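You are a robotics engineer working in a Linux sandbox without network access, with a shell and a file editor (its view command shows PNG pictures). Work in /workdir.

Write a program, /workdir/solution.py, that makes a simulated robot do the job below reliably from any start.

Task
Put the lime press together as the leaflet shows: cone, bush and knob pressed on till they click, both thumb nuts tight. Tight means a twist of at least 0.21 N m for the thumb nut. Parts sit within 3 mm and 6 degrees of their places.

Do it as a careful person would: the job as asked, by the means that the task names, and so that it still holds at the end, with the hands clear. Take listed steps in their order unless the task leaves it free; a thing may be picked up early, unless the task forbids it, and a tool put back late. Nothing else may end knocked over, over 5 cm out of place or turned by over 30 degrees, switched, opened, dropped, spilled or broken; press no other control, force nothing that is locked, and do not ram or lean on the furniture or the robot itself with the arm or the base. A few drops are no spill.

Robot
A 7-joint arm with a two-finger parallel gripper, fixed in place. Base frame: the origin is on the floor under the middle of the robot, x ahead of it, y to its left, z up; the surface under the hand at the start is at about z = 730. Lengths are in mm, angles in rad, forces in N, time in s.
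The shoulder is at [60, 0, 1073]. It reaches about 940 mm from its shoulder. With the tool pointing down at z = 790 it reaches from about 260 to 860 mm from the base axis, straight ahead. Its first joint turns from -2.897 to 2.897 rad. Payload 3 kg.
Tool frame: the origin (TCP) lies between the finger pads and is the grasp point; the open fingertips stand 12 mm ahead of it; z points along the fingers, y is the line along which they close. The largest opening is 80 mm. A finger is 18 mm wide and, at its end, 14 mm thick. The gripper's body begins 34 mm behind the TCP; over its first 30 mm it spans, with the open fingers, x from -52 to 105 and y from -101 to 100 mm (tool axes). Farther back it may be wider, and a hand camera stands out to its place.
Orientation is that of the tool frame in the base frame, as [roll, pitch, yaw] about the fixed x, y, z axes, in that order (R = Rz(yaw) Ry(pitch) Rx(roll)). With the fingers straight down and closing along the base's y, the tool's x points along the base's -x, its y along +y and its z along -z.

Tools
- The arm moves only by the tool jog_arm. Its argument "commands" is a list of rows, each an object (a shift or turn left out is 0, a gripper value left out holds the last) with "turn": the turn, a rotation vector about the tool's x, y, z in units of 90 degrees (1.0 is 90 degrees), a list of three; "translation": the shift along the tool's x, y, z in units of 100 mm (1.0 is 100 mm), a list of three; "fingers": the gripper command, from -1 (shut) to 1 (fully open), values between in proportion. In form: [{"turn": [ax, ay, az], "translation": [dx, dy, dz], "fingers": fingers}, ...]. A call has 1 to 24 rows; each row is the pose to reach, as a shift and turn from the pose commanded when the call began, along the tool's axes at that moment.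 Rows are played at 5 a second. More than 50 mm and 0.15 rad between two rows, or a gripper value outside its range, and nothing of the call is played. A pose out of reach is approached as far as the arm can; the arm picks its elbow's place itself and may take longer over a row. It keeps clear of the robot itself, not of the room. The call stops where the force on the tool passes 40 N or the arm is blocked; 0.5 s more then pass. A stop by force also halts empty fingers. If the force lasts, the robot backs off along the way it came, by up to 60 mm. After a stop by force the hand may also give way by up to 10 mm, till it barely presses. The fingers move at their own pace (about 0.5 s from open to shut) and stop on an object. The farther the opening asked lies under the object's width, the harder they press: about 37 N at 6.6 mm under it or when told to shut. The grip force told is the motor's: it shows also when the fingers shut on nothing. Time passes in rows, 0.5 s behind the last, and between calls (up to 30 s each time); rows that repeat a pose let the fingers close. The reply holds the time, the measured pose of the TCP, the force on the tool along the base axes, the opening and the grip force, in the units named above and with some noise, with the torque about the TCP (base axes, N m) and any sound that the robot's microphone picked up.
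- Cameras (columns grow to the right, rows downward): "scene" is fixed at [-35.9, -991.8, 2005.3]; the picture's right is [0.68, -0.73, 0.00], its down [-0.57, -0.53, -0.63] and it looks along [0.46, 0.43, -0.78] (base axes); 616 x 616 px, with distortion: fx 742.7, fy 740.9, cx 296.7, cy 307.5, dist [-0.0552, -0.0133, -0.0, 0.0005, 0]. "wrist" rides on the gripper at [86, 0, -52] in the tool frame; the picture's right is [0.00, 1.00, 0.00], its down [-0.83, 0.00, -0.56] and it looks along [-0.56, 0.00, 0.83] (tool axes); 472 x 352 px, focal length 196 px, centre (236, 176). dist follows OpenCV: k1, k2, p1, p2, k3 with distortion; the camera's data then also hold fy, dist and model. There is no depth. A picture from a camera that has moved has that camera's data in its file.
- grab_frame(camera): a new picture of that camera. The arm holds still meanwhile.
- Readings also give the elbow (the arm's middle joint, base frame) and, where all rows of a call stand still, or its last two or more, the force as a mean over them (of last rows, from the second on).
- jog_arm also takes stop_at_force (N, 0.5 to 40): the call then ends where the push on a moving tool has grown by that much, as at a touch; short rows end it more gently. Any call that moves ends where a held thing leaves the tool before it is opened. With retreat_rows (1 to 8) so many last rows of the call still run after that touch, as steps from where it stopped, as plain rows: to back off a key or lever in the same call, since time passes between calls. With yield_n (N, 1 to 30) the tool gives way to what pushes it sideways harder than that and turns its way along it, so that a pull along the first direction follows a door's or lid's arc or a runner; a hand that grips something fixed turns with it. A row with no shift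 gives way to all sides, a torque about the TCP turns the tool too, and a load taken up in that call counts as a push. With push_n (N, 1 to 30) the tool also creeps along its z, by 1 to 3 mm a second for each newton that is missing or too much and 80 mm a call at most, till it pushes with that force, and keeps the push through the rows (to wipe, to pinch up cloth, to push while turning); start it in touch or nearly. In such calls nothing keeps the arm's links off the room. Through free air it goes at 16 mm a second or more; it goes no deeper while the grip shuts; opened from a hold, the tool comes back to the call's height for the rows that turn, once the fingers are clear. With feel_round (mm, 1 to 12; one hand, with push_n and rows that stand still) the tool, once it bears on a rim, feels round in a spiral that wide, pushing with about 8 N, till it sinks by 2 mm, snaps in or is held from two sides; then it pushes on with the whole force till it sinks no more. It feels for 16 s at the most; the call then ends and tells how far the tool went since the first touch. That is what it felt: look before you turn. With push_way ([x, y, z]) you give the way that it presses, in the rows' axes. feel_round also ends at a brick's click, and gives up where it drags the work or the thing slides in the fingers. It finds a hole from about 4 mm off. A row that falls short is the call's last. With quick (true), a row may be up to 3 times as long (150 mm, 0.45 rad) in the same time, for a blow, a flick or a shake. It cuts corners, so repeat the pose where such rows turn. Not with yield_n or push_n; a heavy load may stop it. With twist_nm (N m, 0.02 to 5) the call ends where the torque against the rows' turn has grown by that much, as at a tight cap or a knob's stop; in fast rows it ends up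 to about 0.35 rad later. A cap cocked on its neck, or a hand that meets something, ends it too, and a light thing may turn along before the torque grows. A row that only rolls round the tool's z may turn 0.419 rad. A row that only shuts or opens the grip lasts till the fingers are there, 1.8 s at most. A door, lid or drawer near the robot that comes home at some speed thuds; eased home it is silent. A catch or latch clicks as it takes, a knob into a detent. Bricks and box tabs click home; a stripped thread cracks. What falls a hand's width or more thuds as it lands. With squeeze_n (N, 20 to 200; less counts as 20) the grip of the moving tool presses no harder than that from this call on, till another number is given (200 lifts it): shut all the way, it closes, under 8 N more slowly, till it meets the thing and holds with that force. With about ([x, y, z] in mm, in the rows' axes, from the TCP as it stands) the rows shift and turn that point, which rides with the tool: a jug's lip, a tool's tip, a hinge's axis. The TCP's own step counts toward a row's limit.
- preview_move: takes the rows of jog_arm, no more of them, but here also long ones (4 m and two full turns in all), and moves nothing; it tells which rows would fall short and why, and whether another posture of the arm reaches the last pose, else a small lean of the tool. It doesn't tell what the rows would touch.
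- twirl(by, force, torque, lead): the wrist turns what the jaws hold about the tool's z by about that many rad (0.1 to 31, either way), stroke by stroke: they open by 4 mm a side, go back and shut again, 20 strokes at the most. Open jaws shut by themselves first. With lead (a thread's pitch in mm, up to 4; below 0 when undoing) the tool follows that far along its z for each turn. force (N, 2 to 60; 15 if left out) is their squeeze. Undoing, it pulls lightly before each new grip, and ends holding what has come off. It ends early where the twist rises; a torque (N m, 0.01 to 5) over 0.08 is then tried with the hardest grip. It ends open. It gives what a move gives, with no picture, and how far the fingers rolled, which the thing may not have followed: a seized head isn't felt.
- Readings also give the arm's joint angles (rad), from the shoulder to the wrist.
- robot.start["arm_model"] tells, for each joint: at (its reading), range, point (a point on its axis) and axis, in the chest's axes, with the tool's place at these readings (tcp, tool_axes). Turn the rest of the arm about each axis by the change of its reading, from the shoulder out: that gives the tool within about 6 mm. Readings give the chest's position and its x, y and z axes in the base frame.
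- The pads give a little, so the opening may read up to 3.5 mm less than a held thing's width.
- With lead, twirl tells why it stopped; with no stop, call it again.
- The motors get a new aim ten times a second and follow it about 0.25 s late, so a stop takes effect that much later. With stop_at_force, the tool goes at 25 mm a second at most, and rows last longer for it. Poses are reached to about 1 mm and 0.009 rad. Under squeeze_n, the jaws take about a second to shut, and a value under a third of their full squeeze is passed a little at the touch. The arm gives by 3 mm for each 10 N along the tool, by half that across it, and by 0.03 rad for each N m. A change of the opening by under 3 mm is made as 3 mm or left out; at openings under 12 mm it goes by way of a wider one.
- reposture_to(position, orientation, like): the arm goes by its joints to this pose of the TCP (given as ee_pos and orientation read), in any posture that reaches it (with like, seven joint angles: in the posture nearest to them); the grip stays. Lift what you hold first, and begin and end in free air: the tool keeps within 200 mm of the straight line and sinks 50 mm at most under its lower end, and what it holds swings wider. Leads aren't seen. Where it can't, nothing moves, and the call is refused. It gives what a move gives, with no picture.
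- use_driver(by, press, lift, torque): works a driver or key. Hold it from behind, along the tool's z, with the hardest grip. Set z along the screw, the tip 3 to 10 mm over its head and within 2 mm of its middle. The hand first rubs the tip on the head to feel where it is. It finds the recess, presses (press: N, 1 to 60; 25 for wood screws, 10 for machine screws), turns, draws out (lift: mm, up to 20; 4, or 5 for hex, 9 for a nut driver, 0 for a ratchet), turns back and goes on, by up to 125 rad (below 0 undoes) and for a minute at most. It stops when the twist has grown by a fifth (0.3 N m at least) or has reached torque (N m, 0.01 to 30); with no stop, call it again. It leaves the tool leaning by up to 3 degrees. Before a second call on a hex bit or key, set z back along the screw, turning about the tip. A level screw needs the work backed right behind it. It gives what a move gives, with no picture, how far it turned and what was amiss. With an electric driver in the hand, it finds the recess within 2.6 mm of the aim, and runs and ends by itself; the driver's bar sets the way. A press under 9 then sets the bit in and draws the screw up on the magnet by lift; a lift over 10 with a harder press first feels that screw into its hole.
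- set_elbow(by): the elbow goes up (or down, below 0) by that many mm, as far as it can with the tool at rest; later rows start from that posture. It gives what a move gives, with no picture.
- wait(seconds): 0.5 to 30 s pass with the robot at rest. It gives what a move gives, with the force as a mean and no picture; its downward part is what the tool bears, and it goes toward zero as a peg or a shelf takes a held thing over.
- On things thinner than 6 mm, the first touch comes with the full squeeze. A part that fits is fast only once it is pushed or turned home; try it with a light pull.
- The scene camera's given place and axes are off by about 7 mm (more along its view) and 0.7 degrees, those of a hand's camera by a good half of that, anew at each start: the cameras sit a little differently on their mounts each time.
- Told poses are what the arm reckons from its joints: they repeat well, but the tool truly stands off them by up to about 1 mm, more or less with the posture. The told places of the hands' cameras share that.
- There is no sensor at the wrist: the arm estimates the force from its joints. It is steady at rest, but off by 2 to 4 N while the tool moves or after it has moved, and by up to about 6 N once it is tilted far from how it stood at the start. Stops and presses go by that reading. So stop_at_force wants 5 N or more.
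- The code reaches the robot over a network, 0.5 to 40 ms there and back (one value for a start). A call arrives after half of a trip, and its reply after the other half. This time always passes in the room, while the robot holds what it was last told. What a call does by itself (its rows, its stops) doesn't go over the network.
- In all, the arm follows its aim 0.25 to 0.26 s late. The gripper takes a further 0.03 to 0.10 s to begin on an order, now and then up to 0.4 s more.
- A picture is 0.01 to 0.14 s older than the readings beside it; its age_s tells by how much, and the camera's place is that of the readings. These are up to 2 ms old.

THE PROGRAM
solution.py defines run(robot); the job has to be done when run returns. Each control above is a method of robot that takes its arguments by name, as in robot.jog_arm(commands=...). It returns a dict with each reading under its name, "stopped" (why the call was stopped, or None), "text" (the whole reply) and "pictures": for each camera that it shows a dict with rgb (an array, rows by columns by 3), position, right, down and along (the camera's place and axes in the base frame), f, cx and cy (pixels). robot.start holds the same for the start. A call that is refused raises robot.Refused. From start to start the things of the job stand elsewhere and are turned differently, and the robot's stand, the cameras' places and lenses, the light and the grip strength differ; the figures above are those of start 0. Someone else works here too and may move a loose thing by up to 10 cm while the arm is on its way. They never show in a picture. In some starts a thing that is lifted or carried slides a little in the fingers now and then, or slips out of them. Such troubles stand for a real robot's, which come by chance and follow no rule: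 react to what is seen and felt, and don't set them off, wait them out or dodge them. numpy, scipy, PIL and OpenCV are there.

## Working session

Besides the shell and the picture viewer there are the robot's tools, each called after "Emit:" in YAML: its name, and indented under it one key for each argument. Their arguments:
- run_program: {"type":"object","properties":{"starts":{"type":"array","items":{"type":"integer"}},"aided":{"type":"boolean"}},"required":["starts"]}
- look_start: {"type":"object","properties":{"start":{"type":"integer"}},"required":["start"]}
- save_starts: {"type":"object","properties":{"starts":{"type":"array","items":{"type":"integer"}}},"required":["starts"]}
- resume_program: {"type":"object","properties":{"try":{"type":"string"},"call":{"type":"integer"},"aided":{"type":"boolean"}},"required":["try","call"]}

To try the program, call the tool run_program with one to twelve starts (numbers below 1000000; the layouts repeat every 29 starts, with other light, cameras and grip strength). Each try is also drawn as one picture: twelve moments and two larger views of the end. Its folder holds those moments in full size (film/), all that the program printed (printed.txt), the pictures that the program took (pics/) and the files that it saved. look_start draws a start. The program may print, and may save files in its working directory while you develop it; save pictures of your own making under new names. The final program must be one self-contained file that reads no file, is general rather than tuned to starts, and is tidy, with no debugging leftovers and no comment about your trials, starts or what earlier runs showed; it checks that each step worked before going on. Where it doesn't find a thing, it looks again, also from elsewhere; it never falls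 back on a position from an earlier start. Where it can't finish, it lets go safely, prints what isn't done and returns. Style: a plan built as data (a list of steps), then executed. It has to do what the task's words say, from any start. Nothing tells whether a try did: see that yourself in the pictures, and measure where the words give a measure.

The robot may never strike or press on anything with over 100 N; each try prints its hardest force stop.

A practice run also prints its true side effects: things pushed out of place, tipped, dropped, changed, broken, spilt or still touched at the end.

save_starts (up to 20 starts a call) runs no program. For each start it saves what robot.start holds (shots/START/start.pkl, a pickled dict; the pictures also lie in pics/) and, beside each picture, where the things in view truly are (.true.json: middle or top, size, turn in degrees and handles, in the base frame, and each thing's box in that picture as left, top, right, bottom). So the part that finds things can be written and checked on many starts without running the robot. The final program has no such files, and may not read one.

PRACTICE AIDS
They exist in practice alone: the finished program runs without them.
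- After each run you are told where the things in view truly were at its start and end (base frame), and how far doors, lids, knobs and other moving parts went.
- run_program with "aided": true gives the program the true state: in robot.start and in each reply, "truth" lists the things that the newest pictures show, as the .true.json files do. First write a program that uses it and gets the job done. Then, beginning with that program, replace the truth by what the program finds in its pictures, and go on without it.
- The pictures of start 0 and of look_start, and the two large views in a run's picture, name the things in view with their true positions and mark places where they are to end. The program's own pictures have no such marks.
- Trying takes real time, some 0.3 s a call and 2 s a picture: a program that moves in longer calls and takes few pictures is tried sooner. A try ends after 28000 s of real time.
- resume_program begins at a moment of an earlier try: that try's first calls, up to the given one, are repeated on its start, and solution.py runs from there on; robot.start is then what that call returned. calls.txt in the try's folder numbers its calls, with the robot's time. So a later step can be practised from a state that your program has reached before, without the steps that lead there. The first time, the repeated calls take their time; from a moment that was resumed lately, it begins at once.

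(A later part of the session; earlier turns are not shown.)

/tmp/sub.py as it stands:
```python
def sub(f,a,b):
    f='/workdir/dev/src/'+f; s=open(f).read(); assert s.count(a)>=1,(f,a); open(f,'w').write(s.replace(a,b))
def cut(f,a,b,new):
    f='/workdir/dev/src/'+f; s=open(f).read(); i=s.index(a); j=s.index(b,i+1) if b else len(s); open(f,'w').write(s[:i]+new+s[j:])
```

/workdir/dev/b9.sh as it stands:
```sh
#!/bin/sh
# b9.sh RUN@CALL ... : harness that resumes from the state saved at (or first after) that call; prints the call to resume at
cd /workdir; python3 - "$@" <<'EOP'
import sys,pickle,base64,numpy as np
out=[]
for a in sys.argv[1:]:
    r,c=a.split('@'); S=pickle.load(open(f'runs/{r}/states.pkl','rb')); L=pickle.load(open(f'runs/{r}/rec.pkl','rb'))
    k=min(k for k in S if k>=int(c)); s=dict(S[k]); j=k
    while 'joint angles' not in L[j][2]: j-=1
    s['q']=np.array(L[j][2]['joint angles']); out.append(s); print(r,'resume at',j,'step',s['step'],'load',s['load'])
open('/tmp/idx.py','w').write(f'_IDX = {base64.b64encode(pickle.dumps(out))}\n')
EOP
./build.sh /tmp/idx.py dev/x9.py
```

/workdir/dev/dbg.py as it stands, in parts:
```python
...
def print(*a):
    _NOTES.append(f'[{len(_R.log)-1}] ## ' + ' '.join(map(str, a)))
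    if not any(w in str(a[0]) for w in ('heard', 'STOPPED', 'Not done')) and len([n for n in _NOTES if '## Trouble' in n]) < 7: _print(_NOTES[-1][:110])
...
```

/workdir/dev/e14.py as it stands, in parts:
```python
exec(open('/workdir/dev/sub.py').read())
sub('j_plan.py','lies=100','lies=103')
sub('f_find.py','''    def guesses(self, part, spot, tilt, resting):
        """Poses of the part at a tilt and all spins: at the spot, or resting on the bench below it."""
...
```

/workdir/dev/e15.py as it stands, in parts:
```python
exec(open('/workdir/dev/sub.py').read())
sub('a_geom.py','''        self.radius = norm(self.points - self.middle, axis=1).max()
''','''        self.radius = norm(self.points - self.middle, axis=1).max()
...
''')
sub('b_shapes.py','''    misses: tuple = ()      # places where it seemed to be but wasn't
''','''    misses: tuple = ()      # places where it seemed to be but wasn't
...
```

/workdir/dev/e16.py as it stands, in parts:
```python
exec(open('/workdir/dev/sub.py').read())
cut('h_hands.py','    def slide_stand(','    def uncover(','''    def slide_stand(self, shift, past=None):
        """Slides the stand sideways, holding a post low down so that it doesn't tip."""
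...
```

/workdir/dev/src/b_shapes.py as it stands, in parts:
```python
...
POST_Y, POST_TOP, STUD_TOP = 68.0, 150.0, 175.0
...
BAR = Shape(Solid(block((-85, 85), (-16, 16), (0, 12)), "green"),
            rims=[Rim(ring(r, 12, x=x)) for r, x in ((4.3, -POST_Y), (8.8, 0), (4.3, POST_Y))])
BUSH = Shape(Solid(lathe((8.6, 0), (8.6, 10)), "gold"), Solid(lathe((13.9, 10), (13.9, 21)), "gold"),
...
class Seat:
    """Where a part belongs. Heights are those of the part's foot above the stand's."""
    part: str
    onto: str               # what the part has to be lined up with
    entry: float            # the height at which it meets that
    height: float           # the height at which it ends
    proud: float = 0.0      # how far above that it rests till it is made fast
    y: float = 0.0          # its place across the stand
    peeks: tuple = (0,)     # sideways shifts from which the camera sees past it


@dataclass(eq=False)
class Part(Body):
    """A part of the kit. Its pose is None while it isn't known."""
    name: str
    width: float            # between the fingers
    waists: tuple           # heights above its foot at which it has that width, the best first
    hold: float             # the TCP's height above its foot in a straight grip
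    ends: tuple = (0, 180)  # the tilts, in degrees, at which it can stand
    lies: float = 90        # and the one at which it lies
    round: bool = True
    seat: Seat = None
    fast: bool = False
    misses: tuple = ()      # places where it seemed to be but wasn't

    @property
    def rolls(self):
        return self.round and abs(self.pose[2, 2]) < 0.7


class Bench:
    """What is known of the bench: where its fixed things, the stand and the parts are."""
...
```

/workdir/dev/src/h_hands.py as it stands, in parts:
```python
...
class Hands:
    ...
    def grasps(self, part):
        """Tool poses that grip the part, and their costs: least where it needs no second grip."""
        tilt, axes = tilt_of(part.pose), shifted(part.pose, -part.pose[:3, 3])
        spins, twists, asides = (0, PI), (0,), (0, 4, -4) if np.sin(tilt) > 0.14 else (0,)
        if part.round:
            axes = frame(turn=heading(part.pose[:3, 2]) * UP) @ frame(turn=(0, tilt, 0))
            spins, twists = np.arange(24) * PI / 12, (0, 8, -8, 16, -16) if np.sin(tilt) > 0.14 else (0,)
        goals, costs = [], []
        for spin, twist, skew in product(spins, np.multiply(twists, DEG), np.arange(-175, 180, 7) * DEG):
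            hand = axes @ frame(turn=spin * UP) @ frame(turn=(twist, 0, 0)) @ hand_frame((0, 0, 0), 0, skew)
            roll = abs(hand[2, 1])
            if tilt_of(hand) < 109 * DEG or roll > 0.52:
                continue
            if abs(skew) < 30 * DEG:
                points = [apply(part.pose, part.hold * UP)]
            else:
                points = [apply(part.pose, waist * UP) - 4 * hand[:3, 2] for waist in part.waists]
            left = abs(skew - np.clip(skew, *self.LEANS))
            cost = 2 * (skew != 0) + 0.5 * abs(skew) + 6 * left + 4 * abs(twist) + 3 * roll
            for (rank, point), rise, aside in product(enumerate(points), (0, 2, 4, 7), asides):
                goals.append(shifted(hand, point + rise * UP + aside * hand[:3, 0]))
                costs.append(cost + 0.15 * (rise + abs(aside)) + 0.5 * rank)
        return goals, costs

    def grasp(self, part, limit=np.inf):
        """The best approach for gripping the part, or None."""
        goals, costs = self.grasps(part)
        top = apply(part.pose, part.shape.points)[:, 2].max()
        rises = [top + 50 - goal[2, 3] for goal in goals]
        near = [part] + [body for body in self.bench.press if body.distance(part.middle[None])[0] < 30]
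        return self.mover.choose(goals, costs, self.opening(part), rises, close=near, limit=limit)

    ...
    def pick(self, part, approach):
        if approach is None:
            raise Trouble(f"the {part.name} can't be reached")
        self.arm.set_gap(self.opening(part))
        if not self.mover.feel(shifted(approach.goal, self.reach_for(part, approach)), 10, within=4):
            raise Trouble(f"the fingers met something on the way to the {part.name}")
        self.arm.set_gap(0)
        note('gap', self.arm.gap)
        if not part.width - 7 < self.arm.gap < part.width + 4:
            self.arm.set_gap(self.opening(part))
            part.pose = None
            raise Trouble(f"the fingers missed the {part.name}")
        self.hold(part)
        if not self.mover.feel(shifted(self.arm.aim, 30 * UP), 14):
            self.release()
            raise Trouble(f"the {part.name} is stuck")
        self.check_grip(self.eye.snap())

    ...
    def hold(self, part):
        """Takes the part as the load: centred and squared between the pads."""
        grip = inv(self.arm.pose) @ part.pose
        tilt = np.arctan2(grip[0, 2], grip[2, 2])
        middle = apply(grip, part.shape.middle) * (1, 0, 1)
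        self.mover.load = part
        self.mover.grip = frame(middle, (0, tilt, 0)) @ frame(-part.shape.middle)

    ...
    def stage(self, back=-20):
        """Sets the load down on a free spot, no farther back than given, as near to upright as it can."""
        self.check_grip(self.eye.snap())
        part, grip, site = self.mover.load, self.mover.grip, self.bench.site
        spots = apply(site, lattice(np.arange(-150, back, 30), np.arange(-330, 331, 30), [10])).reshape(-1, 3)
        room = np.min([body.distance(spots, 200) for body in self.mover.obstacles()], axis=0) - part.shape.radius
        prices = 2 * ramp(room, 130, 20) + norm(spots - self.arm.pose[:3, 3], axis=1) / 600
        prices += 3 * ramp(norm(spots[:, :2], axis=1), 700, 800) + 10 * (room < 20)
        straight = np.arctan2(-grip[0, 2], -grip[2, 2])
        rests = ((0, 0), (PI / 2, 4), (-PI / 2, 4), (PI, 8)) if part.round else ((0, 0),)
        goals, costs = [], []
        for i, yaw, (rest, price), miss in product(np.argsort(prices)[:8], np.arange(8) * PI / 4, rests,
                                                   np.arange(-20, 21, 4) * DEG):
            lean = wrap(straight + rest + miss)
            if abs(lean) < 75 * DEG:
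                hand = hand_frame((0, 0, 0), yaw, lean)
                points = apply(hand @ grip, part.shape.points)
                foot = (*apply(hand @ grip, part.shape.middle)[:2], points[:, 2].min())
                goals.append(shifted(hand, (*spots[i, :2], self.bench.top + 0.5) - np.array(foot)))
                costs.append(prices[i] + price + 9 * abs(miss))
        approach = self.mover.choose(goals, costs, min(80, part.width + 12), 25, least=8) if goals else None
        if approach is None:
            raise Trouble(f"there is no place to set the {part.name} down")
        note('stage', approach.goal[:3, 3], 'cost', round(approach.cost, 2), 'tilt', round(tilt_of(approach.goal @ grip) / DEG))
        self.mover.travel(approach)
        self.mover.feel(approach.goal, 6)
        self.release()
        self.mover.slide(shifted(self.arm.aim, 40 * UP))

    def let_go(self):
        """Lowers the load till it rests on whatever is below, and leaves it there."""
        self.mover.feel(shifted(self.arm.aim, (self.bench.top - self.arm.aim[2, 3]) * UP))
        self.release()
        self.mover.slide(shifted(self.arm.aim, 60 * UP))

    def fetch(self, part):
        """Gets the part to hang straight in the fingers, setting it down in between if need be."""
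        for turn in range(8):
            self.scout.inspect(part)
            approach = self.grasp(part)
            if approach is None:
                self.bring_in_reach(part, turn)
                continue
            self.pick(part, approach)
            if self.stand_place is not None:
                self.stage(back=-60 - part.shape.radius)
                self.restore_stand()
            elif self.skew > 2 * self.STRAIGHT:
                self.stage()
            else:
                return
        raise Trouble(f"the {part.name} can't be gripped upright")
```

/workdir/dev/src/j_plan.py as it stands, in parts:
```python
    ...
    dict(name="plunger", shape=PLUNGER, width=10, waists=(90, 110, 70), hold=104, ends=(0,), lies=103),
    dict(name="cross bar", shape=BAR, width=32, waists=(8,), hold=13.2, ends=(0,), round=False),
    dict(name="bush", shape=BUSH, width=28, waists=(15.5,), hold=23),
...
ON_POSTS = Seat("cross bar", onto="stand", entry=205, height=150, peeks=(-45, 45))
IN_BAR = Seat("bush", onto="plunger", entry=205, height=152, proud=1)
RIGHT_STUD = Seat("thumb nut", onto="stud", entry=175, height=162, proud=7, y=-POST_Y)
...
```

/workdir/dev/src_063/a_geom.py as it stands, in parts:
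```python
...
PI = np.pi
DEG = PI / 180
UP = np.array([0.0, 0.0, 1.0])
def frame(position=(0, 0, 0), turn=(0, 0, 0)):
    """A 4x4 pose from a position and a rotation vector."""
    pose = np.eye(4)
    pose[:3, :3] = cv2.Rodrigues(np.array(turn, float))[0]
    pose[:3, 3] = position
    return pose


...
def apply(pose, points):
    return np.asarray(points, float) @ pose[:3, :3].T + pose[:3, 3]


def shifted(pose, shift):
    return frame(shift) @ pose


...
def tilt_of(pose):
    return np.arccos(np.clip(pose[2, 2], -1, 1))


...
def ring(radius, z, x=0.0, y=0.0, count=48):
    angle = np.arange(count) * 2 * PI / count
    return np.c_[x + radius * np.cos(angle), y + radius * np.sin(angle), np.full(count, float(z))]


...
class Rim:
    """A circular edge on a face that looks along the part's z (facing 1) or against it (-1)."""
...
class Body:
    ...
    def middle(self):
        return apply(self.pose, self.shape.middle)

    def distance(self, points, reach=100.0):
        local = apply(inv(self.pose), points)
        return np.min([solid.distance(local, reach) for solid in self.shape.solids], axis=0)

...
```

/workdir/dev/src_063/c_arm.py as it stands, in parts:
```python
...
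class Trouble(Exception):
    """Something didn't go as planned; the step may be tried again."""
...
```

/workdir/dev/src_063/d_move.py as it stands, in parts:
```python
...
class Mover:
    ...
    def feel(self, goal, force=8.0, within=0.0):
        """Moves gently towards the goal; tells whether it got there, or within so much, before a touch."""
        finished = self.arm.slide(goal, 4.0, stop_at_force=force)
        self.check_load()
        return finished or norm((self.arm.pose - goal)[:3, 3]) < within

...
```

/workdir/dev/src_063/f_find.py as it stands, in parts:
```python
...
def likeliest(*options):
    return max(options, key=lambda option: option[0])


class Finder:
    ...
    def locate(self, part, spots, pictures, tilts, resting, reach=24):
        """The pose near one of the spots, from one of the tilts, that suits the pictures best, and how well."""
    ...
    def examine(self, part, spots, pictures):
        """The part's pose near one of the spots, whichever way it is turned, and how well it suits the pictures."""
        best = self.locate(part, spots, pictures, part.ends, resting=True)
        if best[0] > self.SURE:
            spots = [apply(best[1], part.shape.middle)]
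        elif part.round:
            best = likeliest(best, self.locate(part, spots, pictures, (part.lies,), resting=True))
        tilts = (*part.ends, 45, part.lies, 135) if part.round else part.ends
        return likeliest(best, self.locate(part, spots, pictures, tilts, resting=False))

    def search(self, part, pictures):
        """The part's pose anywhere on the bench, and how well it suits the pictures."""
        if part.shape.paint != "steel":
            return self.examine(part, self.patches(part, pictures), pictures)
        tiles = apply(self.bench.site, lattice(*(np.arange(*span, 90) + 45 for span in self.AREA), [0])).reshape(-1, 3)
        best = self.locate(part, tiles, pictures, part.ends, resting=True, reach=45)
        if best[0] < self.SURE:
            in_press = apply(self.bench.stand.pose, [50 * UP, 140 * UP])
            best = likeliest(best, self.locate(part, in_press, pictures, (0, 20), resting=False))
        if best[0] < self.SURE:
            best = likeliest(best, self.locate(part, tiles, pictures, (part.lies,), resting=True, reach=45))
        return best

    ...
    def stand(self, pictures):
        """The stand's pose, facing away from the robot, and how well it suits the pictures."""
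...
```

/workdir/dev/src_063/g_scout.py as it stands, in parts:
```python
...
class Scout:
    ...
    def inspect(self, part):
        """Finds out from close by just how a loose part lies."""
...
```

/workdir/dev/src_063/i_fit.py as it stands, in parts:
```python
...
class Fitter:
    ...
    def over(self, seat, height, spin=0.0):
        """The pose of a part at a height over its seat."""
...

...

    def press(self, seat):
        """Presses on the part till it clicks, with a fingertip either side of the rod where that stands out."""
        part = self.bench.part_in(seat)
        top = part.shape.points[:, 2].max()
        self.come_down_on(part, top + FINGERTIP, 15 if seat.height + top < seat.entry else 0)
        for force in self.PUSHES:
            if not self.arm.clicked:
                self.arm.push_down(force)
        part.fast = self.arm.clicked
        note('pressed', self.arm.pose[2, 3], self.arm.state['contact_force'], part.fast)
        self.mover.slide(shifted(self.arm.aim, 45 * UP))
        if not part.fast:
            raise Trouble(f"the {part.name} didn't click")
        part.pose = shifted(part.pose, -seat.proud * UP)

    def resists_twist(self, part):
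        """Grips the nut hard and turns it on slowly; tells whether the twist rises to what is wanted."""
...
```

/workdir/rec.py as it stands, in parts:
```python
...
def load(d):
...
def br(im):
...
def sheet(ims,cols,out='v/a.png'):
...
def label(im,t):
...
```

```bash
cd /workdir; for s in 0 1 2 7 15 20 25 27; do echo == $s; grep -E "inspect cross bar|DROP cross" runs/066_start$s/notes.txt | cut -c1-130|head -8; done; cat > /tmp/t72.py <<'EOF'
exec(open('/workdir/dev/lib.py').read())
ims=[]
for s in (15,20,25):
    L=load(f'runs/066_start{s}'); N=open(f'runs/066_start{s}/notes.txt').read().split('\n')
    got={}
    for l in N:
        m=re.match(r'\[(\d+)\] inspect cross bar .*true \[(.*?)\] t(\d+)',l)
        if m and int(m[3]) in (0,180): got[int(m[3])]=(int(m[1]),np.array(eval(m[2])))
    for t,(i,c) in sorted(got.items()):
        js=[j for j in range(i-6,i+12) if L[j][0]=='grab_frame'][:3]
        for j in js[1:]:
            p=L[j][2]['pictures']['wrist']; d=c-p['position']; u=p['cx']+p['f']*(d@p['right'])/(d@p['along']); v=p['cy']+p['f']*(d@p['down'])/(d@p['along'])
            im=cv2.getRectSubPix(br(p['rgb'])[:,:,::-1].copy(),(130,130),(float(u),float(v)))
            ims.append(label(cv2.resize(im,None,fx=2.7,fy=2.7,interpolation=cv2.INTER_CUBIC),f'{s} {j} t{t}'))
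sheet(ims,4)
EOF
python3 /tmp/t72.py
```

```text
== 0
== 1
[307] inspect cross bar 0.74 [755.7 328.6 747.6] t0 (true [755.0, 328.0, 748.0] t0)
[338] inspect cross bar 0.88 [757.7 321.5 747.1] t0 (true [757.0, 321.0, 748.0] t0)
[354] ===== DROP cross bar 16 1054
[371] inspect cross bar 0.8 [551.4 361.3 747.3] t0 (true [551.0, 361.0, 748.0] t0)
[384] inspect cross bar 0.76 [440.5 408.6 747.4] t0 (true [441.0, 408.0, 748.0] t0)
== 2
[469] inspect cross bar 0.88 [ 799.2 -281.1  747.5] t0 (true [799.0, -281.0, 748.0] t0)
[499] inspect cross bar 0.82 [ 735.9 -254.3  747.5] t0 (true [736.0, -254.0, 748.0] t0)
[511] ===== DROP cross bar 77 1013
[535] inspect cross bar 0.12 [840.8   2.2 736.2] t0 (true [825.0, -7.0, 758.0] t90)
== 7
[357] inspect cross bar 0.71 [ 752.3 -289.2  748.6] t0 (true [752.0, -290.0, 748.0] t0)
[370] inspect cross bar 0.67 [ 737.9 -253.7  749.1] t0 (true [738.0, -255.0, 748.0] t0)
[386] ===== DROP cross bar 100 994
[427] inspect cross bar 0.71 [ 760.9 -103.8  759.4] t0 (true [758.0, -106.0, 762.0] t179)
[459] inspect cross bar 0.0 [785.6 -79.8 773.5] t20 (true [755.0, 20.0, 762.0] t179)
[472] inspect cross bar 0.69 [754.9  20.6 760.8] t0 (true [755.0, 20.0, 762.0] t179)
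[509] inspect cross bar 0.0 [773.4  48.8 747.4] t0 (true [754.0, 142.0, 761.0] t179)
== 15
[323] inspect cross bar 0.8 [ 773.9 -261.3  747.5] t0 (true [774.0, -261.0, 748.0] t0)
[339] inspect cross bar 0.77 [ 665.  -307.2  747.4] t0 (true [665.0, -307.0, 748.0] t0)
[352] ===== DROP cross bar 30 1041
[370] inspect cross bar 0.76 [806.3 -21.4 747.6] t0 (true [806.0, -21.0, 748.0] t180)
[403] inspect cross bar 0.81 [806.4 -21.1 747.4] t0 (true [806.0, -21.0, 748.0] t180)
[417] inspect cross bar 0.73 [706.  -65.1 747.6] t0 (true [706.0, -65.0, 748.0] t180)
[469] inspect cross bar 0.83 [532.3  30.2 747.5] t0 (true [532.0, 30.0, 748.0] t180)
== 20
[469] inspect cross bar 0.85 [843.6 361.8 747.4] t0 (true [843.0, 362.0, 748.0] t0)
[495] inspect cross bar 0.87 [843.2 361.9 746.3] t0 (true [843.0, 362.0, 748.0] t0)
[516] inspect cross bar 0.87 [780.1 363.  747.3] t0 (true [779.0, 364.0, 748.0] t0)
[529] inspect cross bar 0.88 [793.6 333.  748.1] t0 (true [793.0, 333.0, 748.0] t0)
[550] inspect cross bar 0.8 [280.8 607.1 747.6] t0 (true [280.0, 608.0, 748.0] t0)
[563] ===== DROP cross bar 50 1019
[582] inspect cross bar 0.81 [476.5 409.3 747.3] t0 (true [476.0, 410.0, 748.0] t180)
== 25
[316] inspect cross bar 0.79 [ 767.9 -376.1  748. ] t0 (true [768.0, -376.0, 748.0] t0)
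[331] inspect cross bar 0.78 [ 740.  -312.8  748.2] t0 (true [740.0, -312.0, 748.0] t0)
[344] ===== DROP cross bar 53 1018
[359] inspect cross bar 0.82 [549.1 -83.9 747.6] t0 (true [549.0, -84.0, 748.0] t180)
== 27
[259] inspect cross bar 0.83 [ 263.8 -767.4  747.9] t0 (true [264.0, -767.0, 748.0] t0)
[272] ===== DROP cross bar 122 1012
[293] inspect cross bar 0.72 [ 369.4 -664.7  754.6] t27 (true [370.0, -664.0, 754.0] t26)
[322] inspect cross bar 0.67 [ 370.1 -664.9  753. ] t26 (true [370.0, -664.0, 754.0] t26)
[338] inspect cross bar 0.85 [ 260.9 -712.7  747.2] t0 (true [261.0, -711.0, 748.0] t0)
```

View /workdir/v/a.png

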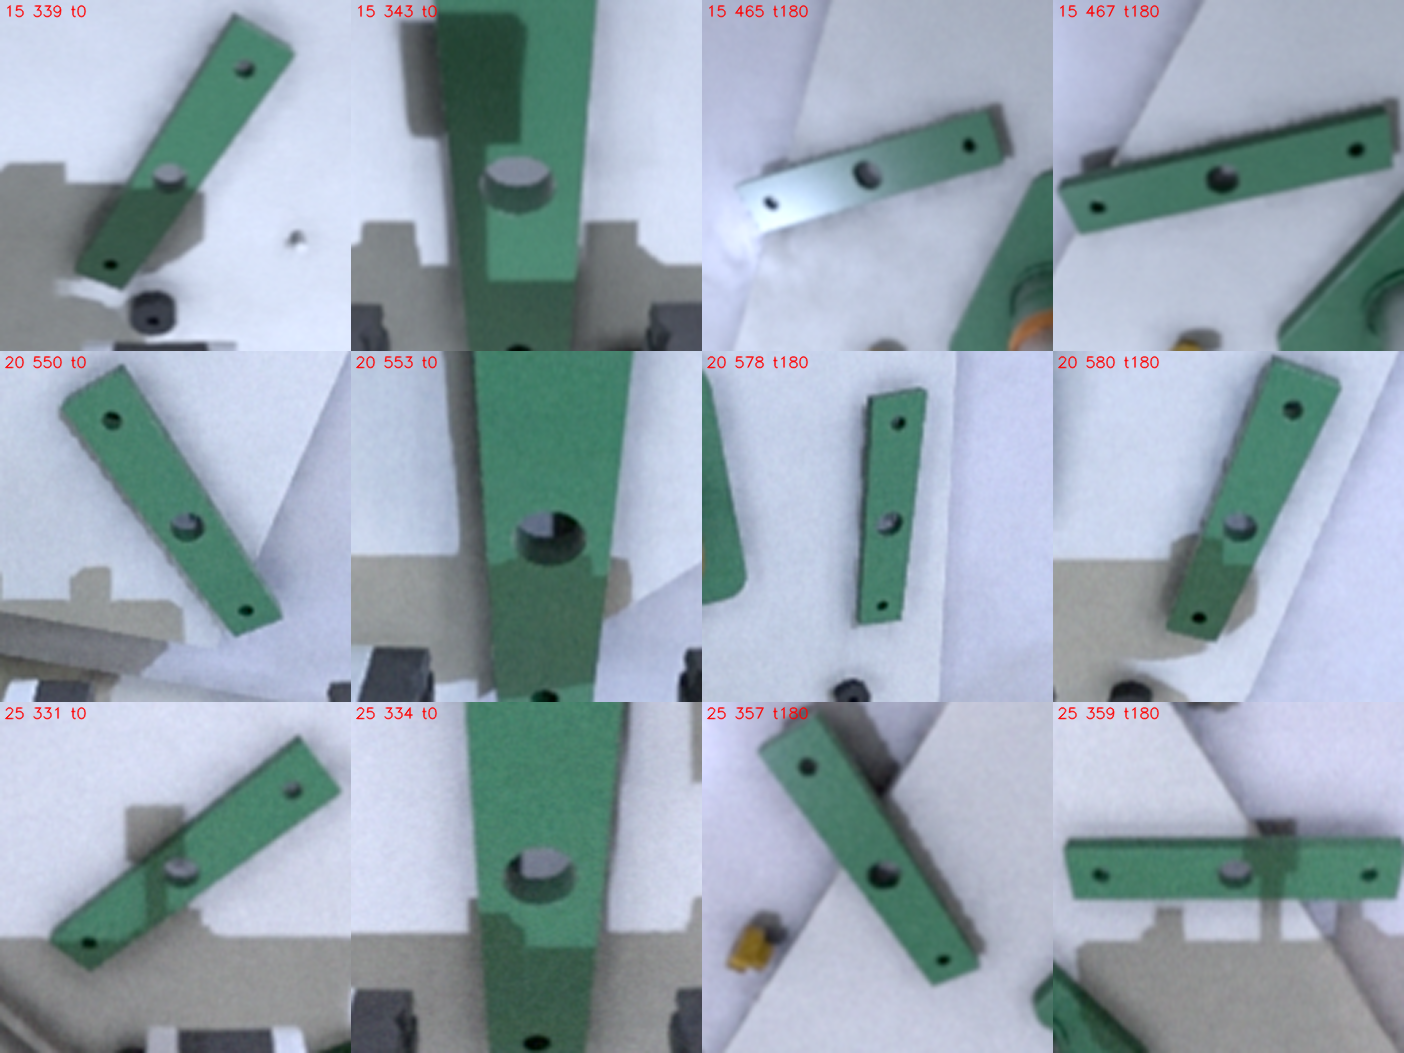

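```bash
cd /workdir; cat > /tmp/t73.py <<'EOF'
exec(open('/workdir/dev/lib.py').read())
ims=[]
for s in (15,20,25):
    L=load(f'runs/066_start{s}'); N=open(f'runs/066_start{s}/notes.txt').read().split('\n')
    got={}
    for l in N:
        m=re.match(r'\[(\d+)\] inspect cross bar .*true \[(.*?)\] t(\d+)',l)
        if m and int(m[3]) in (0,180): got[int(m[3])]=(int(m[1]),np.array(eval(m[2])))
    for t,(i,c) in sorted(got.items()):
        js=[j for j in range(i+1,i+14) if L[j][0]=='grab_frame'][:2]
        for j in js:
            c=np.array([x for x in L[j][2]['truth'] if x['name']=='cross bar'][0]['centre'])+(0,0,5)
            p=L[j][2]['pictures']['wrist']; d=c-p['position']; u=p['cx']+p['f']*(d@p['right'])/(d@p['along']); v=p['cy']+p['f']*(d@p['down'])/(d@p['along'])
            w=int(p['f']*36/(d@p['along']))
            im=cv2.getRectSubPix(br(p['rgb'])[:,:,::-1].copy(),(w,w),(float(u),float(v)))
            ims.append(label(cv2.resize(im,(340,340),interpolation=cv2.INTER_CUBIC),f'{s} {j} t{t}'))
sheet(ims,4)
EOF
python3 /tmp/t73.py
```

```text
(no output)
```

View /workdir/v/a.png

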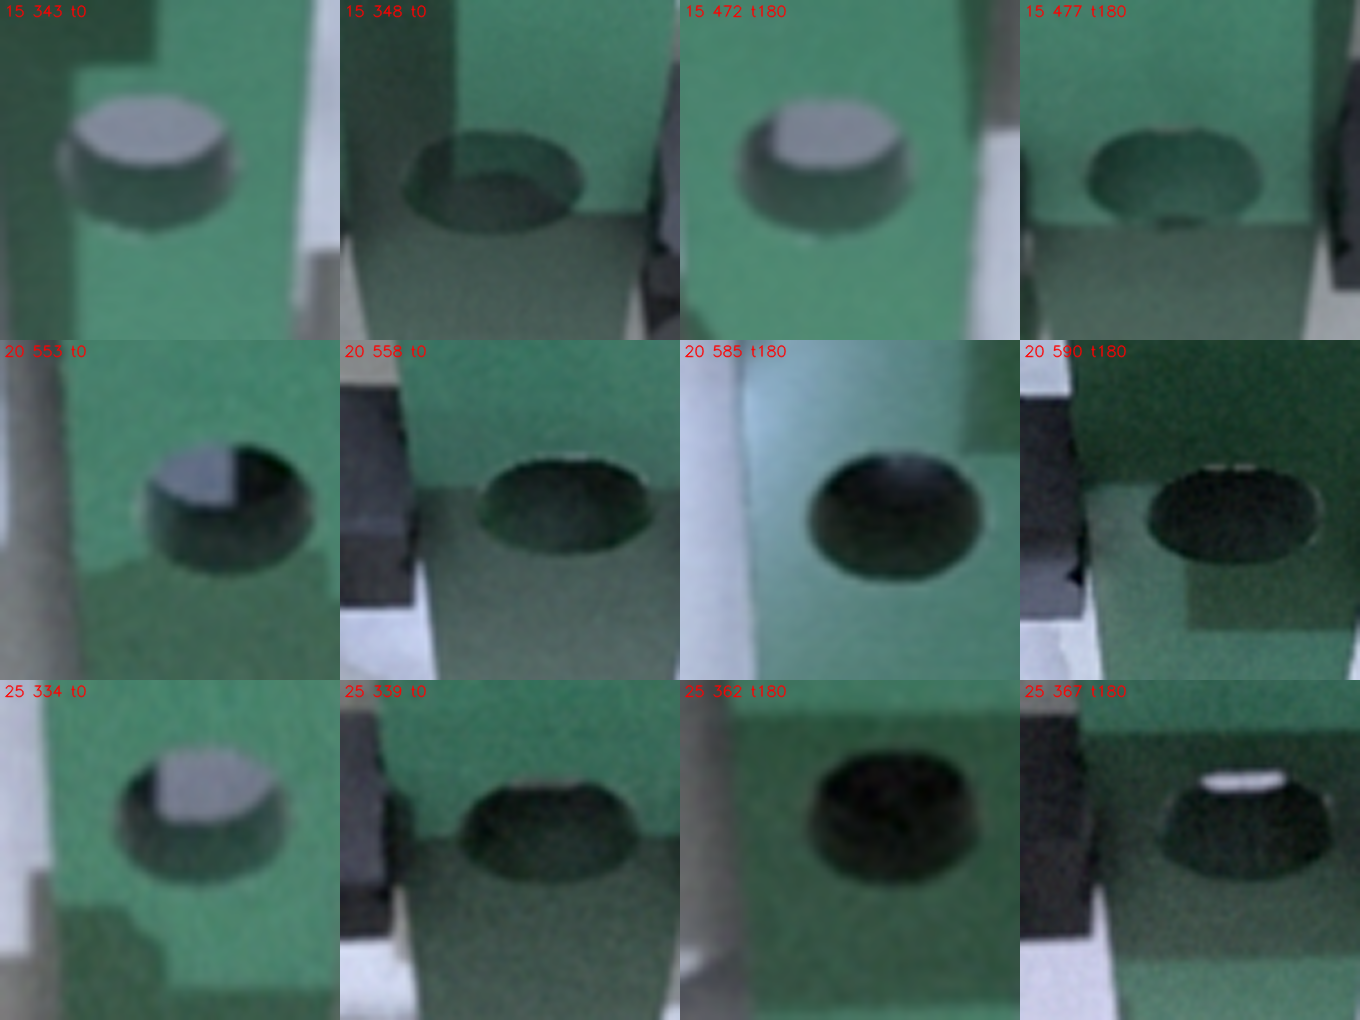

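```bash
cd /workdir; for s in 0 9; do echo == $s; awk '/DROP plunger/{f=1} f' runs/066_start$s/notes.txt | grep -v "Not done" | cut -c1-150 | head -24; done;  echo == 2;  awk '/DROP cross/{f=1} f' runs/066_start2/notes.txt | grep -v "Not done" | cut -c1-150 | head -12; cat > /tmp/t74.py <<'EOF'
exec(open('/workdir/dev/lib.py').read())
ims=[]
for a in sys.argv[1:]:
    r,name,i0=a.split('@'); L=load('runs/'+r); c=None; cand=[]
    for j in range(int(i0),min(int(i0)+90,len(L))):
        if L[j][0]!='grab_frame': continue
        T=[x for x in L[j][2]['truth'] if name in x['name']]
        if not T: continue
        c=np.array(T[0]['centre']); p=L[j][2]['pictures']['wrist']; d=c-p['position']; u=p['cx']+p['f']*(d@p['right'])/(d@p['along']); v=p['cy']+p['f']*(d@p['down'])/(d@p['along'])
        if 40<u<430 and 40<v<240: cand.append((norm(d),j,u,v,p,np.array(p['along'])))
    out=[]
    for d,j,u,v,p,al in sorted(cand,key=lambda c:c[0]):
        if len(out)<3 and all(norm(al-b)>.3 for b in out):
            out.append(al); w=int(p['f']*240/d); im=cv2.getRectSubPix(br(p['rgb'])[:,:,::-1].copy(),(w,w),(float(u),float(v)))
            ims.append(label(cv2.resize(im,(330,330),interpolation=cv2.INTER_CUBIC),f'{r[4:]} {j}'))
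    ims+= [ims[0]*0]*(3-len(out))
sheet(ims,3)
EOF
python3 /tmp/t74.py 066_start0@plunger@200 066_start9@plunger@330 066_start2@cross@515 066_start7@cross@390
```

```text
== 0
[216] ===== DROP plunger 73 990
[216] ## Trouble: the plunger was let fall
[226] stock 0.64 0.66 [0.38 0.36]
[226] find plunger 0.41 [765.2 -58.2 805.6] t0 (true [774.0, -60.0, 809.0] t20)
[230] inspect plunger 0.41 [765.3 -59.8 809.5] t6 (true [774.0, -60.0, 809.0] t20)
[234] hover 0.4 [ 0.04 -0.63 -0.01] cost 0.64 lean 6
[237] gap 0.0
[238] ## Trouble: the fingers missed the plunger
[251] stock 0.72 0.71 [-0.12  0.19]
[251] find plunger 0.36 [786.3 -58.9 806.1] t0 (true [774.0, -60.0, 809.0] t20)
[256] inspect plunger 0.28 [763.6 -59.7 807.7] t0 (true [774.0, -60.0, 809.0] t20)
[256] find plunger 0.39 [492.8 327.7 749.2] t104 (true [774.0, -60.0, 809.0] t20)
[263] inspect plunger 0.13 [483.1 350.9 761.1] t105 (true [774.0, -60.0, 809.0] t20)
[263] find plunger 0.27 [774.5  71.1 761.5] t103 (true [774.0, -60.0, 809.0] t20)
[272] find plunger 0.2 [ 476.7 -503.7  749.8] t106 (true [774.0, -60.0, 809.0] t20)
[279] find plunger 0.31 [365.1 312.  750. ] t104 (true [774.0, -60.0, 809.0] t20)
[285] inspect plunger 0.03 [341.  315.  795.1] t0 (true [774.0, -60.0, 809.0] t20)
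[285] find plunger 0.3 [469.  120.7 748.5] t102 (true [774.0, -60.0, 809.0] t20)
[294] find plunger 0.29 [764.6 -60.  805.3] t0 (true [774.0, -60.0, 809.0] t20)
[301] find plunger 0.23 [364.6 312.4 751.1] t104 (true [774.0, -60.0, 809.0] t20)
[301] ## Trouble: the plunger can't be found
[312] stock 0.7 0.69 [ 0.24 -0.15]
[312] find plunger 0.24 [ 704.2 -118.2  868.8] t22 (true [774.0, -60.0, 809.0] t20)
[316] sits plunger [0.09 0.14] 0.6 [ 683.7 -100.3  890.2] t0 (true [774.0, -60.0, 809.0] t20)
== 9
[332] ===== DROP plunger 62 1063
[332] ## Trouble: the plunger was let fall
[341] stock 0.46 0.47 [0.01 0.04]
[341] find plunger 0.2 [479.2  56.8 763.2] t108 (true [684.0, -51.0, 925.0] t41)
[345] sits plunger [0. 0.] 1.6 [ 684.9 -151.9  879.1] t2 (true [684.0, -51.0, 925.0] t41)
[352] find plunger 0.34 [399.8 266.2 756.2] t111 (true [684.0, -51.0, 925.0] t41)
[358] inspect plunger 0.02 [377.9 293.2 766.6] t46 (true [684.0, -51.0, 925.0] t41)
[358] find plunger 0.2 [803.6 187.2 759.8] t100 (true [684.0, -51.0, 925.0] t41)
[371] find plunger 0.24 [767.3 299.1 804.4] t0 (true [684.0, -51.0, 925.0] t41)
[379] find plunger 0.26 [583.9 321.  790.7] t0 (true [684.0, -51.0, 925.0] t41)
[390] find plunger 0.22 [477.4 251.8 756.3] t107 (true [684.0, -51.0, 925.0] t41)
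[398] find plunger 0.16 [ 698.1 -129.1  896.9] t23 (true [684.0, -51.0, 925.0] t41)
[405] find plunger 0.28 [ 571.3 -638.5  758.5] t99 (true [684.0, -51.0, 925.0] t41)
[405] ## Trouble: the plunger can't be found
[419] stock 0.48 0.48 [ 0.29 -0.14]
[419] find plunger 0.24 [773.6 300.8 805.1] t0 (true [684.0, -51.0, 925.0] t41)
[424] sits plunger [0. 0.] 1.9 [ 681.5 -150.2  883.9] t3 (true [684.0, -51.0, 925.0] t41)
[430] find plunger 0.27 [584.4 321.1 790.7] t0 (true [684.0, -51.0, 925.0] t41)
[438] find plunger 0.29 [476.1 252.1 755.3] t106 (true [684.0, -51.0, 925.0] t41)
[446] find plunger 0.17 [ 828.1 -554.1  762.2] t107 (true [684.0, -51.0, 925.0] t41)
[452] find plunger 0.22 [584.  324.  790.7] t0 (true [684.0, -51.0, 925.0] t41)
[462] find plunger 0.32 [758.3 122.6 763. ] t104 (true [684.0, -51.0, 925.0] t41)
[466] inspect plunger 0.13 [770.1 100.5 759.6] t101 (true [690.0, -52.0, 925.0] t41)
[466] find plunger 0.18 [ 827.1 -542.3  761.7] t103 (true [690.0, -52.0, 925.0] t41)
== 2
[511] ===== DROP cross bar 77 1013
[511] ## Trouble: the cross bar was let fall
[522] stock 0.65 0.65 [0.19 0.31]
[522] find cross bar 0.37 [842.3 -14.7 744.3] t0 (true [825.0, -7.0, 758.0] t90)
[526] sits plunger [0.7  0.69] 0.7 [729.2  59.2 883.9] t0 (true [729.0, 59.0, 884.0] t0)
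[535] inspect cross bar 0.12 [840.8   2.2 736.2] t0 (true [825.0, -7.0, 758.0] t90)
[535] find cross bar 0.08 [847.   -5.5 730.5] t9 (true [825.0, -7.0, 758.0] t90)
[544] find cross bar 0.23 [841.6 -29.3 747.1] t0 (true [825.0, -7.0, 758.0] t90)
[552] find cross bar 0.17 [831.4  -8.1 746.4] t0 (true [825.0, -7.0, 758.0] t90)
[558] find cross bar 0.11 [836.2  -3.3 743.9] t0 (true [825.0, -7.0, 758.0] t90)
[568] find cross bar 0.24 [846.6 -43.1 746.7] t0 (true [825.0, -7.0, 758.0] t90)
[576] find cross bar 0.23 [847.5 -54.9 747.8] t0 (true [825.0, -7.0, 758.0] t90)
```

View /workdir/v/a.png

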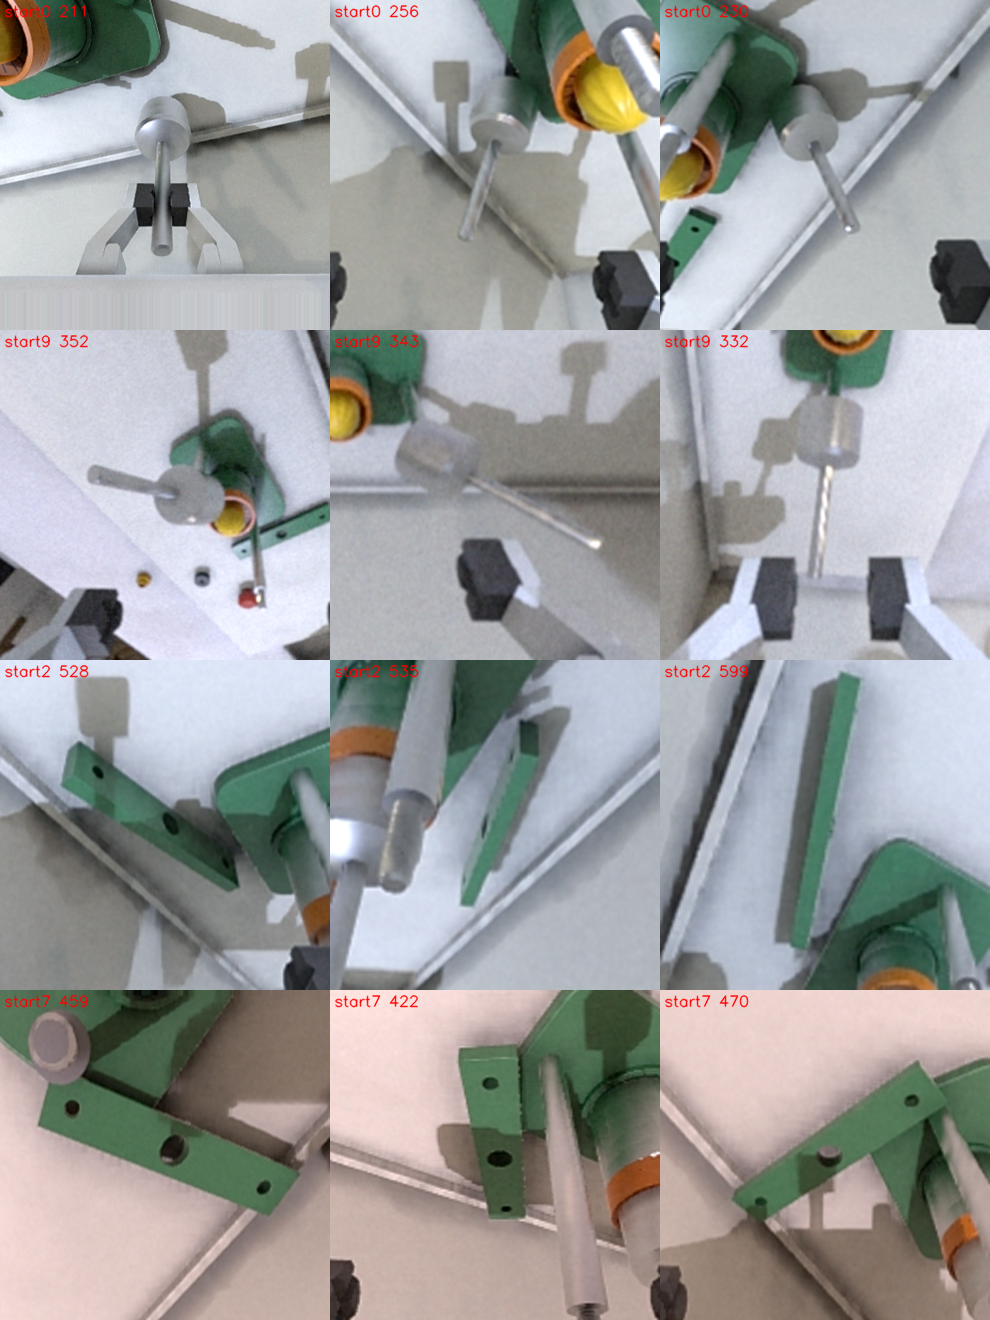

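```bash
cd /workdir; cat > /tmp/e19.py <<'EOF'
exec(open('/workdir/dev/sub.py').read())
# finder
sub('f_find.py','''        tilts = (*part.ends, 45, part.lies, 135) if part.round else part.ends''','''        tilts = (*part.ends, 20, 45, part.lies, 135) if part.round else part.ends''')
sub('f_find.py','''            in_press = apply(self.bench.stand.pose, [50 * UP, 140 * UP])
            best = likeliest(best, self.locate(part, in_press, pictures, (0, 20), resting=False))
''','''            perches = apply(self.bench.stand.pose, [50 * UP, 140 * UP, (0, -POST_Y, 190), (0, POST_Y, 190)])
            best = likeliest(best, self.locate(part, perches, pictures, (0, 20, 40), resting=False, reach=33))
''')
# bar
sub('b_shapes.py','''            rims=[Rim(ring(r, 12, x=x)) for r, x in ((4.3, -POST_Y), (8.8, 0), (4.3, POST_Y))])''',
'''            rims=[Rim(ring(r, 6 + 6 * facing, x=x), facing)
                  for r, x in ((4.3, -POST_Y), (8.8, 0), (4.3, POST_Y)) for facing in (1, -1)])''')
sub('b_shapes.py','''    peeks: tuple = (0,)     # sideways shifts from which the camera sees past it
''','''    peeks: tuple = (0,)     # sideways shifts from which the camera sees past it
    catch: "Seat" = None    # the seat of a part that it clicks into from one side only
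''')
sub('b_shapes.py','''    round: bool = True
''','''    round: bool = True
    spans: tuple = (0,)     # places along its length at which it can be gripped
''')
sub('j_plan.py','hold=13.2, ends=(0,), round=False),','hold=13.2, ends=(0, 90), round=False,\n         spans=(0, -35, 35, -70, 70)),')
sub('j_plan.py','height=152, proud=1)','height=152, proud=1, catch=ON_POSTS)')
cut('h_hands.py','''            if abs(skew) < 30 * DEG:
                points =''','''        return goals, costs''','''            heights, back = ((part.hold,), 0) if abs(skew) < 30 * DEG else (part.waists, 4)
            left = abs(skew - np.clip(skew, *self.LEANS))
            cost = 0.5 * abs(skew) + 6 * left + 4 * abs(twist) + 3 * roll
            for (rank, height), span, rise, aside in product(enumerate(heights), part.spans, (0, 2, 4, 7), asides):
                point = apply(part.pose, (span, 0, height)) + rise * UP + apply(hand, (aside, 0, -back))
                goals.append(shifted(hand, point))
                costs.append(cost + 2 * bool(skew or span) + 0.15 * (rise + abs(aside)) + 0.5 * rank + abs(span) / 35)
''')
sub('h_hands.py','''        self.hold(part)
        if not self.mover.feel(shifted(self.arm.aim, 30 * UP), 14):
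''','''        self.hold(part)
        tops = [body.top for body in self.bench.press if body.distance(part.middle[None])[0] < 6]
        if not self.mover.feel(shifted(self.arm.aim, (30 + max([part.top, *tops]) - part.top) * UP), 14):
''')
sub('h_hands.py','''        top = apply(part.pose, part.shape.points)[:, 2].max()
        rises = [top + 50 - goal[2, 3] for goal in goals]
        near = [part] + [body for body in self.bench.press if body.distance(part.middle[None])[0] < 30]
''','''        if not goals:
            return None
        rises = part.top + 50 - np.array(goals)[:, 2, 3]
        near = [part] + [body for body in self.bench.press if body.distance(part.middle[None])[0] < 35]
''')
sub('a_geom.py','''    def distance(self, points, reach=100.0):
''','''    @property
    def top(self):
        return apply(self.pose, self.shape.points)[:, 2].max()

    def distance(self, points, reach=100.0):
''')
sub('h_hands.py','''        rests = ((0, 0), (PI / 2, 4), (-PI / 2, 4), (PI, 8)) if part.round else ((0, 0),)
''','''        rests = (0, 0), (PI / 2, 4), (-PI / 2, 4), (PI, 8)
        misses = np.arange(-20, 21, 4) * DEG if part.round else (0,)
''')
sub('h_hands.py','''        for i, yaw, (rest, price), miss in product(np.argsort(prices)[:8], np.arange(8) * PI / 4, rests,
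                                                   np.arange(-20, 21, 4) * DEG):
''','''        for i, yaw, (rest, price), miss in product(np.argsort(prices)[:8], np.arange(8) * PI / 4, rests, misses):
''')
sub('h_hands.py','''            elif self.skew > 2 * self.STRAIGHT:
''','''            elif self.skew > 2 * self.STRAIGHT or abs(apply(self.mover.grip, part.hold * UP)[0]) > 15:
''')
sub('h_hands.py','''    def let_go(self):
''','''    def turn_over(self, part):
        """Turns a part over whose two faces look alike, standing it on its end in between."""
        self.scout.inspect(part)
        part.pose = part.pose @ frame(2 * part.shape.middle, (PI, 0, 0))
        for _ in range(4):
            if tilt_of(part.pose) > PI / 4:
                self.pick(part, self.grasp(part))
                self.stage()

    def let_go(self):
''')
sub('i_fit.py','''        if not part.fast:
            raise Trouble(f"the {part.name} didn't click")
''','''        if not part.fast:
            if seat.catch:
                self.reverse(seat)
            raise Trouble(f"the {part.name} didn't click")
''')
sub('i_fit.py','''    def press(self, seat):
''','''    def reverse(self, seat):
        """Takes the seat's part off again, and the one that it should click into, and turns that one over."""
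        for part in map(self.bench.part_in, (seat, seat.catch)):
            part.seat = None
            self.hands.pick(part, self.hands.grasp(part))
            self.hands.stage()
        self.hands.turn_over(part)

    def press(self, seat):
''')
EOF
python3 /tmp/e19.py; sed -n 18,60p dev/src/h_hands.py; python3 - <<'EOF'
import pickle,numpy as np
L=pickle.load(open('/workdir/runs/066_start27/rec.pkl','rb'))
for i in range(259,274):
    e=L[i][2]; print(i,L[i][0],e.get('ee_pos'),e.get('contact_force'),e.get('finger_gap'))
EOF
./dev/b9.sh 066_start15@589 066_start20@739 066_start25@504 066_start0@216 066_start9@332 066_start2@511 066_start7@386
```

```text
    def grasps(self, part):
        """Tool poses that grip the part, and their costs: least where it needs no second grip."""
        tilt, axes = tilt_of(part.pose), shifted(part.pose, -part.pose[:3, 3])
        spins, twists, asides = (0, PI), (0,), (0, 4, -4) if np.sin(tilt) > 0.14 else (0,)
        if part.round:
            axes = frame(turn=heading(part.pose[:3, 2]) * UP) @ frame(turn=(0, tilt, 0))
            spins, twists = np.arange(24) * PI / 12, (0, 8, -8, 16, -16) if np.sin(tilt) > 0.14 else (0,)
        goals, costs = [], []
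        for spin, twist, skew in product(spins, np.multiply(twists, DEG), np.arange(-175, 180, 7) * DEG):
            hand = axes @ frame(turn=spin * UP) @ frame(turn=(twist, 0, 0)) @ hand_frame((0, 0, 0), 0, skew)
            roll = abs(hand[2, 1])
            if tilt_of(hand) < 109 * DEG or roll > 0.52:
                continue
            heights, back = ((part.hold,), 0) if abs(skew) < 30 * DEG else (part.waists, 4)
            left = abs(skew - np.clip(skew, *self.LEANS))
            cost = 0.5 * abs(skew) + 6 * left + 4 * abs(twist) + 3 * roll
            for (rank, height), span, rise, aside in product(enumerate(heights), part.spans, (0, 2, 4, 7), asides):
                point = apply(part.pose, (span, 0, height)) + rise * UP + apply(hand, (aside, 0, -back))
                goals.append(shifted(hand, point))
                costs.append(cost + 2 * bool(skew or span) + 0.15 * (rise + abs(aside)) + 0.5 * rank + abs(span) / 35)
        return goals, costs

    def grasp(self, part, limit=np.inf):
        """The best approach for gripping the part, or None."""
        goals, costs = self.grasps(part)
        if not goals:
            return None
        rises = part.top + 50 - np.array(goals)[:, 2, 3]
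        near = [part] + [body for body in self.bench.press if body.distance(part.middle[None])[0] < 35]
        return self.mover.choose(goals, costs, self.opening(part), rises, close=near, limit=limit)

    def reach_for(self, part, approach):
        """Goes to the hover pose and looks once more; tells how far the part is from where it was seen."""
        self.mover.travel(approach)
        likeness, pose = self.scout.finder.recheck(part, [self.eye.snap()])
        shift = Body(part.shape, pose).middle - part.middle
        note('hover', round(likeness, 2), shift, 'cost', round(approach.cost, 2), 'lean', round((PI - tilt_of(approach.goal)) / DEG))
        if likeness < 0.2 or norm(shift) > 5:
            part.pose = part.pose if part.seat else None
            raise Trouble(f"the {part.name} isn't where it was")
        part.pose = pose
        self.mover.slide(shifted(approach.hover, shift))
259 grab_frame None None None
260 jog_arm [296.1, -713.9, 922.6] [-1.2, -0.2, 0.9] 47.6
261 reposture_to [263.9, -768.0, 803.8] [-1.7, -1.8, 1.0] 47.6
262 grab_frame None None None
263 jog_arm [264.1, -767.9, 803.8] [-1.7, -1.7, 0.8] 47.6
264 jog_arm [264.3, -767.6, 755.0] [-2.1, -0.6, 0.7] 47.6
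265 jog_arm [264.3, -767.7, 754.9] [-2.3, -0.4, 0.4] 31.9
266 jog_arm [264.3, -768.0, 784.9] [-2.0, -0.8, -0.9] 31.9
267 grab_frame None None None
268 jog_arm [259.5, -750.0, 807.2] [-1.4, -0.2, -1.0] 31.9
269 reposture_to [366.6, -659.5, 971.2] [-2.2, -0.7, -2.3] 31.9
270 jog_arm [388.2, -621.5, 1012.4] [-2.5, 0.2, 1.5] 43.8
271 wait [387.8, -621.8, 1012.7] [-2.6, 0.1, 1.6] 43.8
272 grab_frame None None None
273 jog_arm [387.8, -621.8, 1012.7] [-2.4, 0.1, 1.2] 43.8
066_start15 resume at 604 step 7 load False
066_start20 resume at 752 step 7 load False
066_start25 resume at 517 step 7 load False
066_start0 resume at 225 step 4 load False
066_start9 resume at 344 step 4 load False
066_start2 resume at 525 step 5 load False
066_start7 resume at 400 step 5 load False
1938 solution.py
```

Emit:
resume_program:
  try: "066_start25"
  call: 517
  aided: true

```text
start 25: the program ran to its end; ended at 1751 s after 412 calls; force stops 0; side effects: press nut on the floor; press bridge was dropped, not set down; press bush was dropped, not set down; press cup was dropped, not set down; press plunger was dropped, not set down; picture: runs/067_start25/film.png
truly, at the start (base frame, mm): steel juice cup middle [765.0, 327.0, 772.0], turned 156.0 degrees; pip sieve middle [562.0, 88.0, 754.0], turned -29.0 degrees; plunger middle [786.0, 151.0, 804.0], turned 71.0 degrees; cross bar middle [768.0, -376.0, 748.0], turned -156.0 degrees; ribbed cone middle [661.0, 332.0, 760.0], turned 79.0 degrees; guide bush middle [513.0, -176.0, 744.0], turned 87.0 degrees; thumb nut middle [520.0, -91.0, 742.0], turned -95.0 degrees; thumb nut middle [849.0, -195.0, 750.0], turned 67.0 degrees; push knob middle [574.0, -384.0, 757.0], turned -15.0 degrees; press stand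 middle [732.0, -50.0, 829.0], turned -90.0 degrees; white board middle [712.0, -50.0, 742.0], turned -90.0 degrees
truly, at the end (base frame, mm): steel juice cup middle [733.0, -50.0, 786.0], turned 123.0 degrees; pip sieve middle [733.0, -50.0, 820.0], turned -56.0 degrees; plunger middle [733.0, -51.0, 884.0], turned 61.0 degrees; cross bar middle [582.0, -201.0, 827.0], turned -169.0 degrees; guide bush middle [671.0, 189.0, 752.0], turned -135.0 degrees; thumb nut middle [849.0, -195.0, 750.0], turned 67.0 degrees; push knob middle [574.0, -384.0, 757.0], turned -15.0 degrees; press stand middle [732.0, -50.0, 829.0], turned -90.0 degrees; white board middle [712.0, -50.0, 742.0], turned -90.0 degrees
[119] ## Trouble: the bush didn't click
[186] ## Trouble: the cross bar can't be found
[252] ## Trouble: the cross bar can't be found
[319] ## Trouble: the cross bar can't be found
[398] ## Trouble: the cross bar can't be found
RESULT FAIL 413
```

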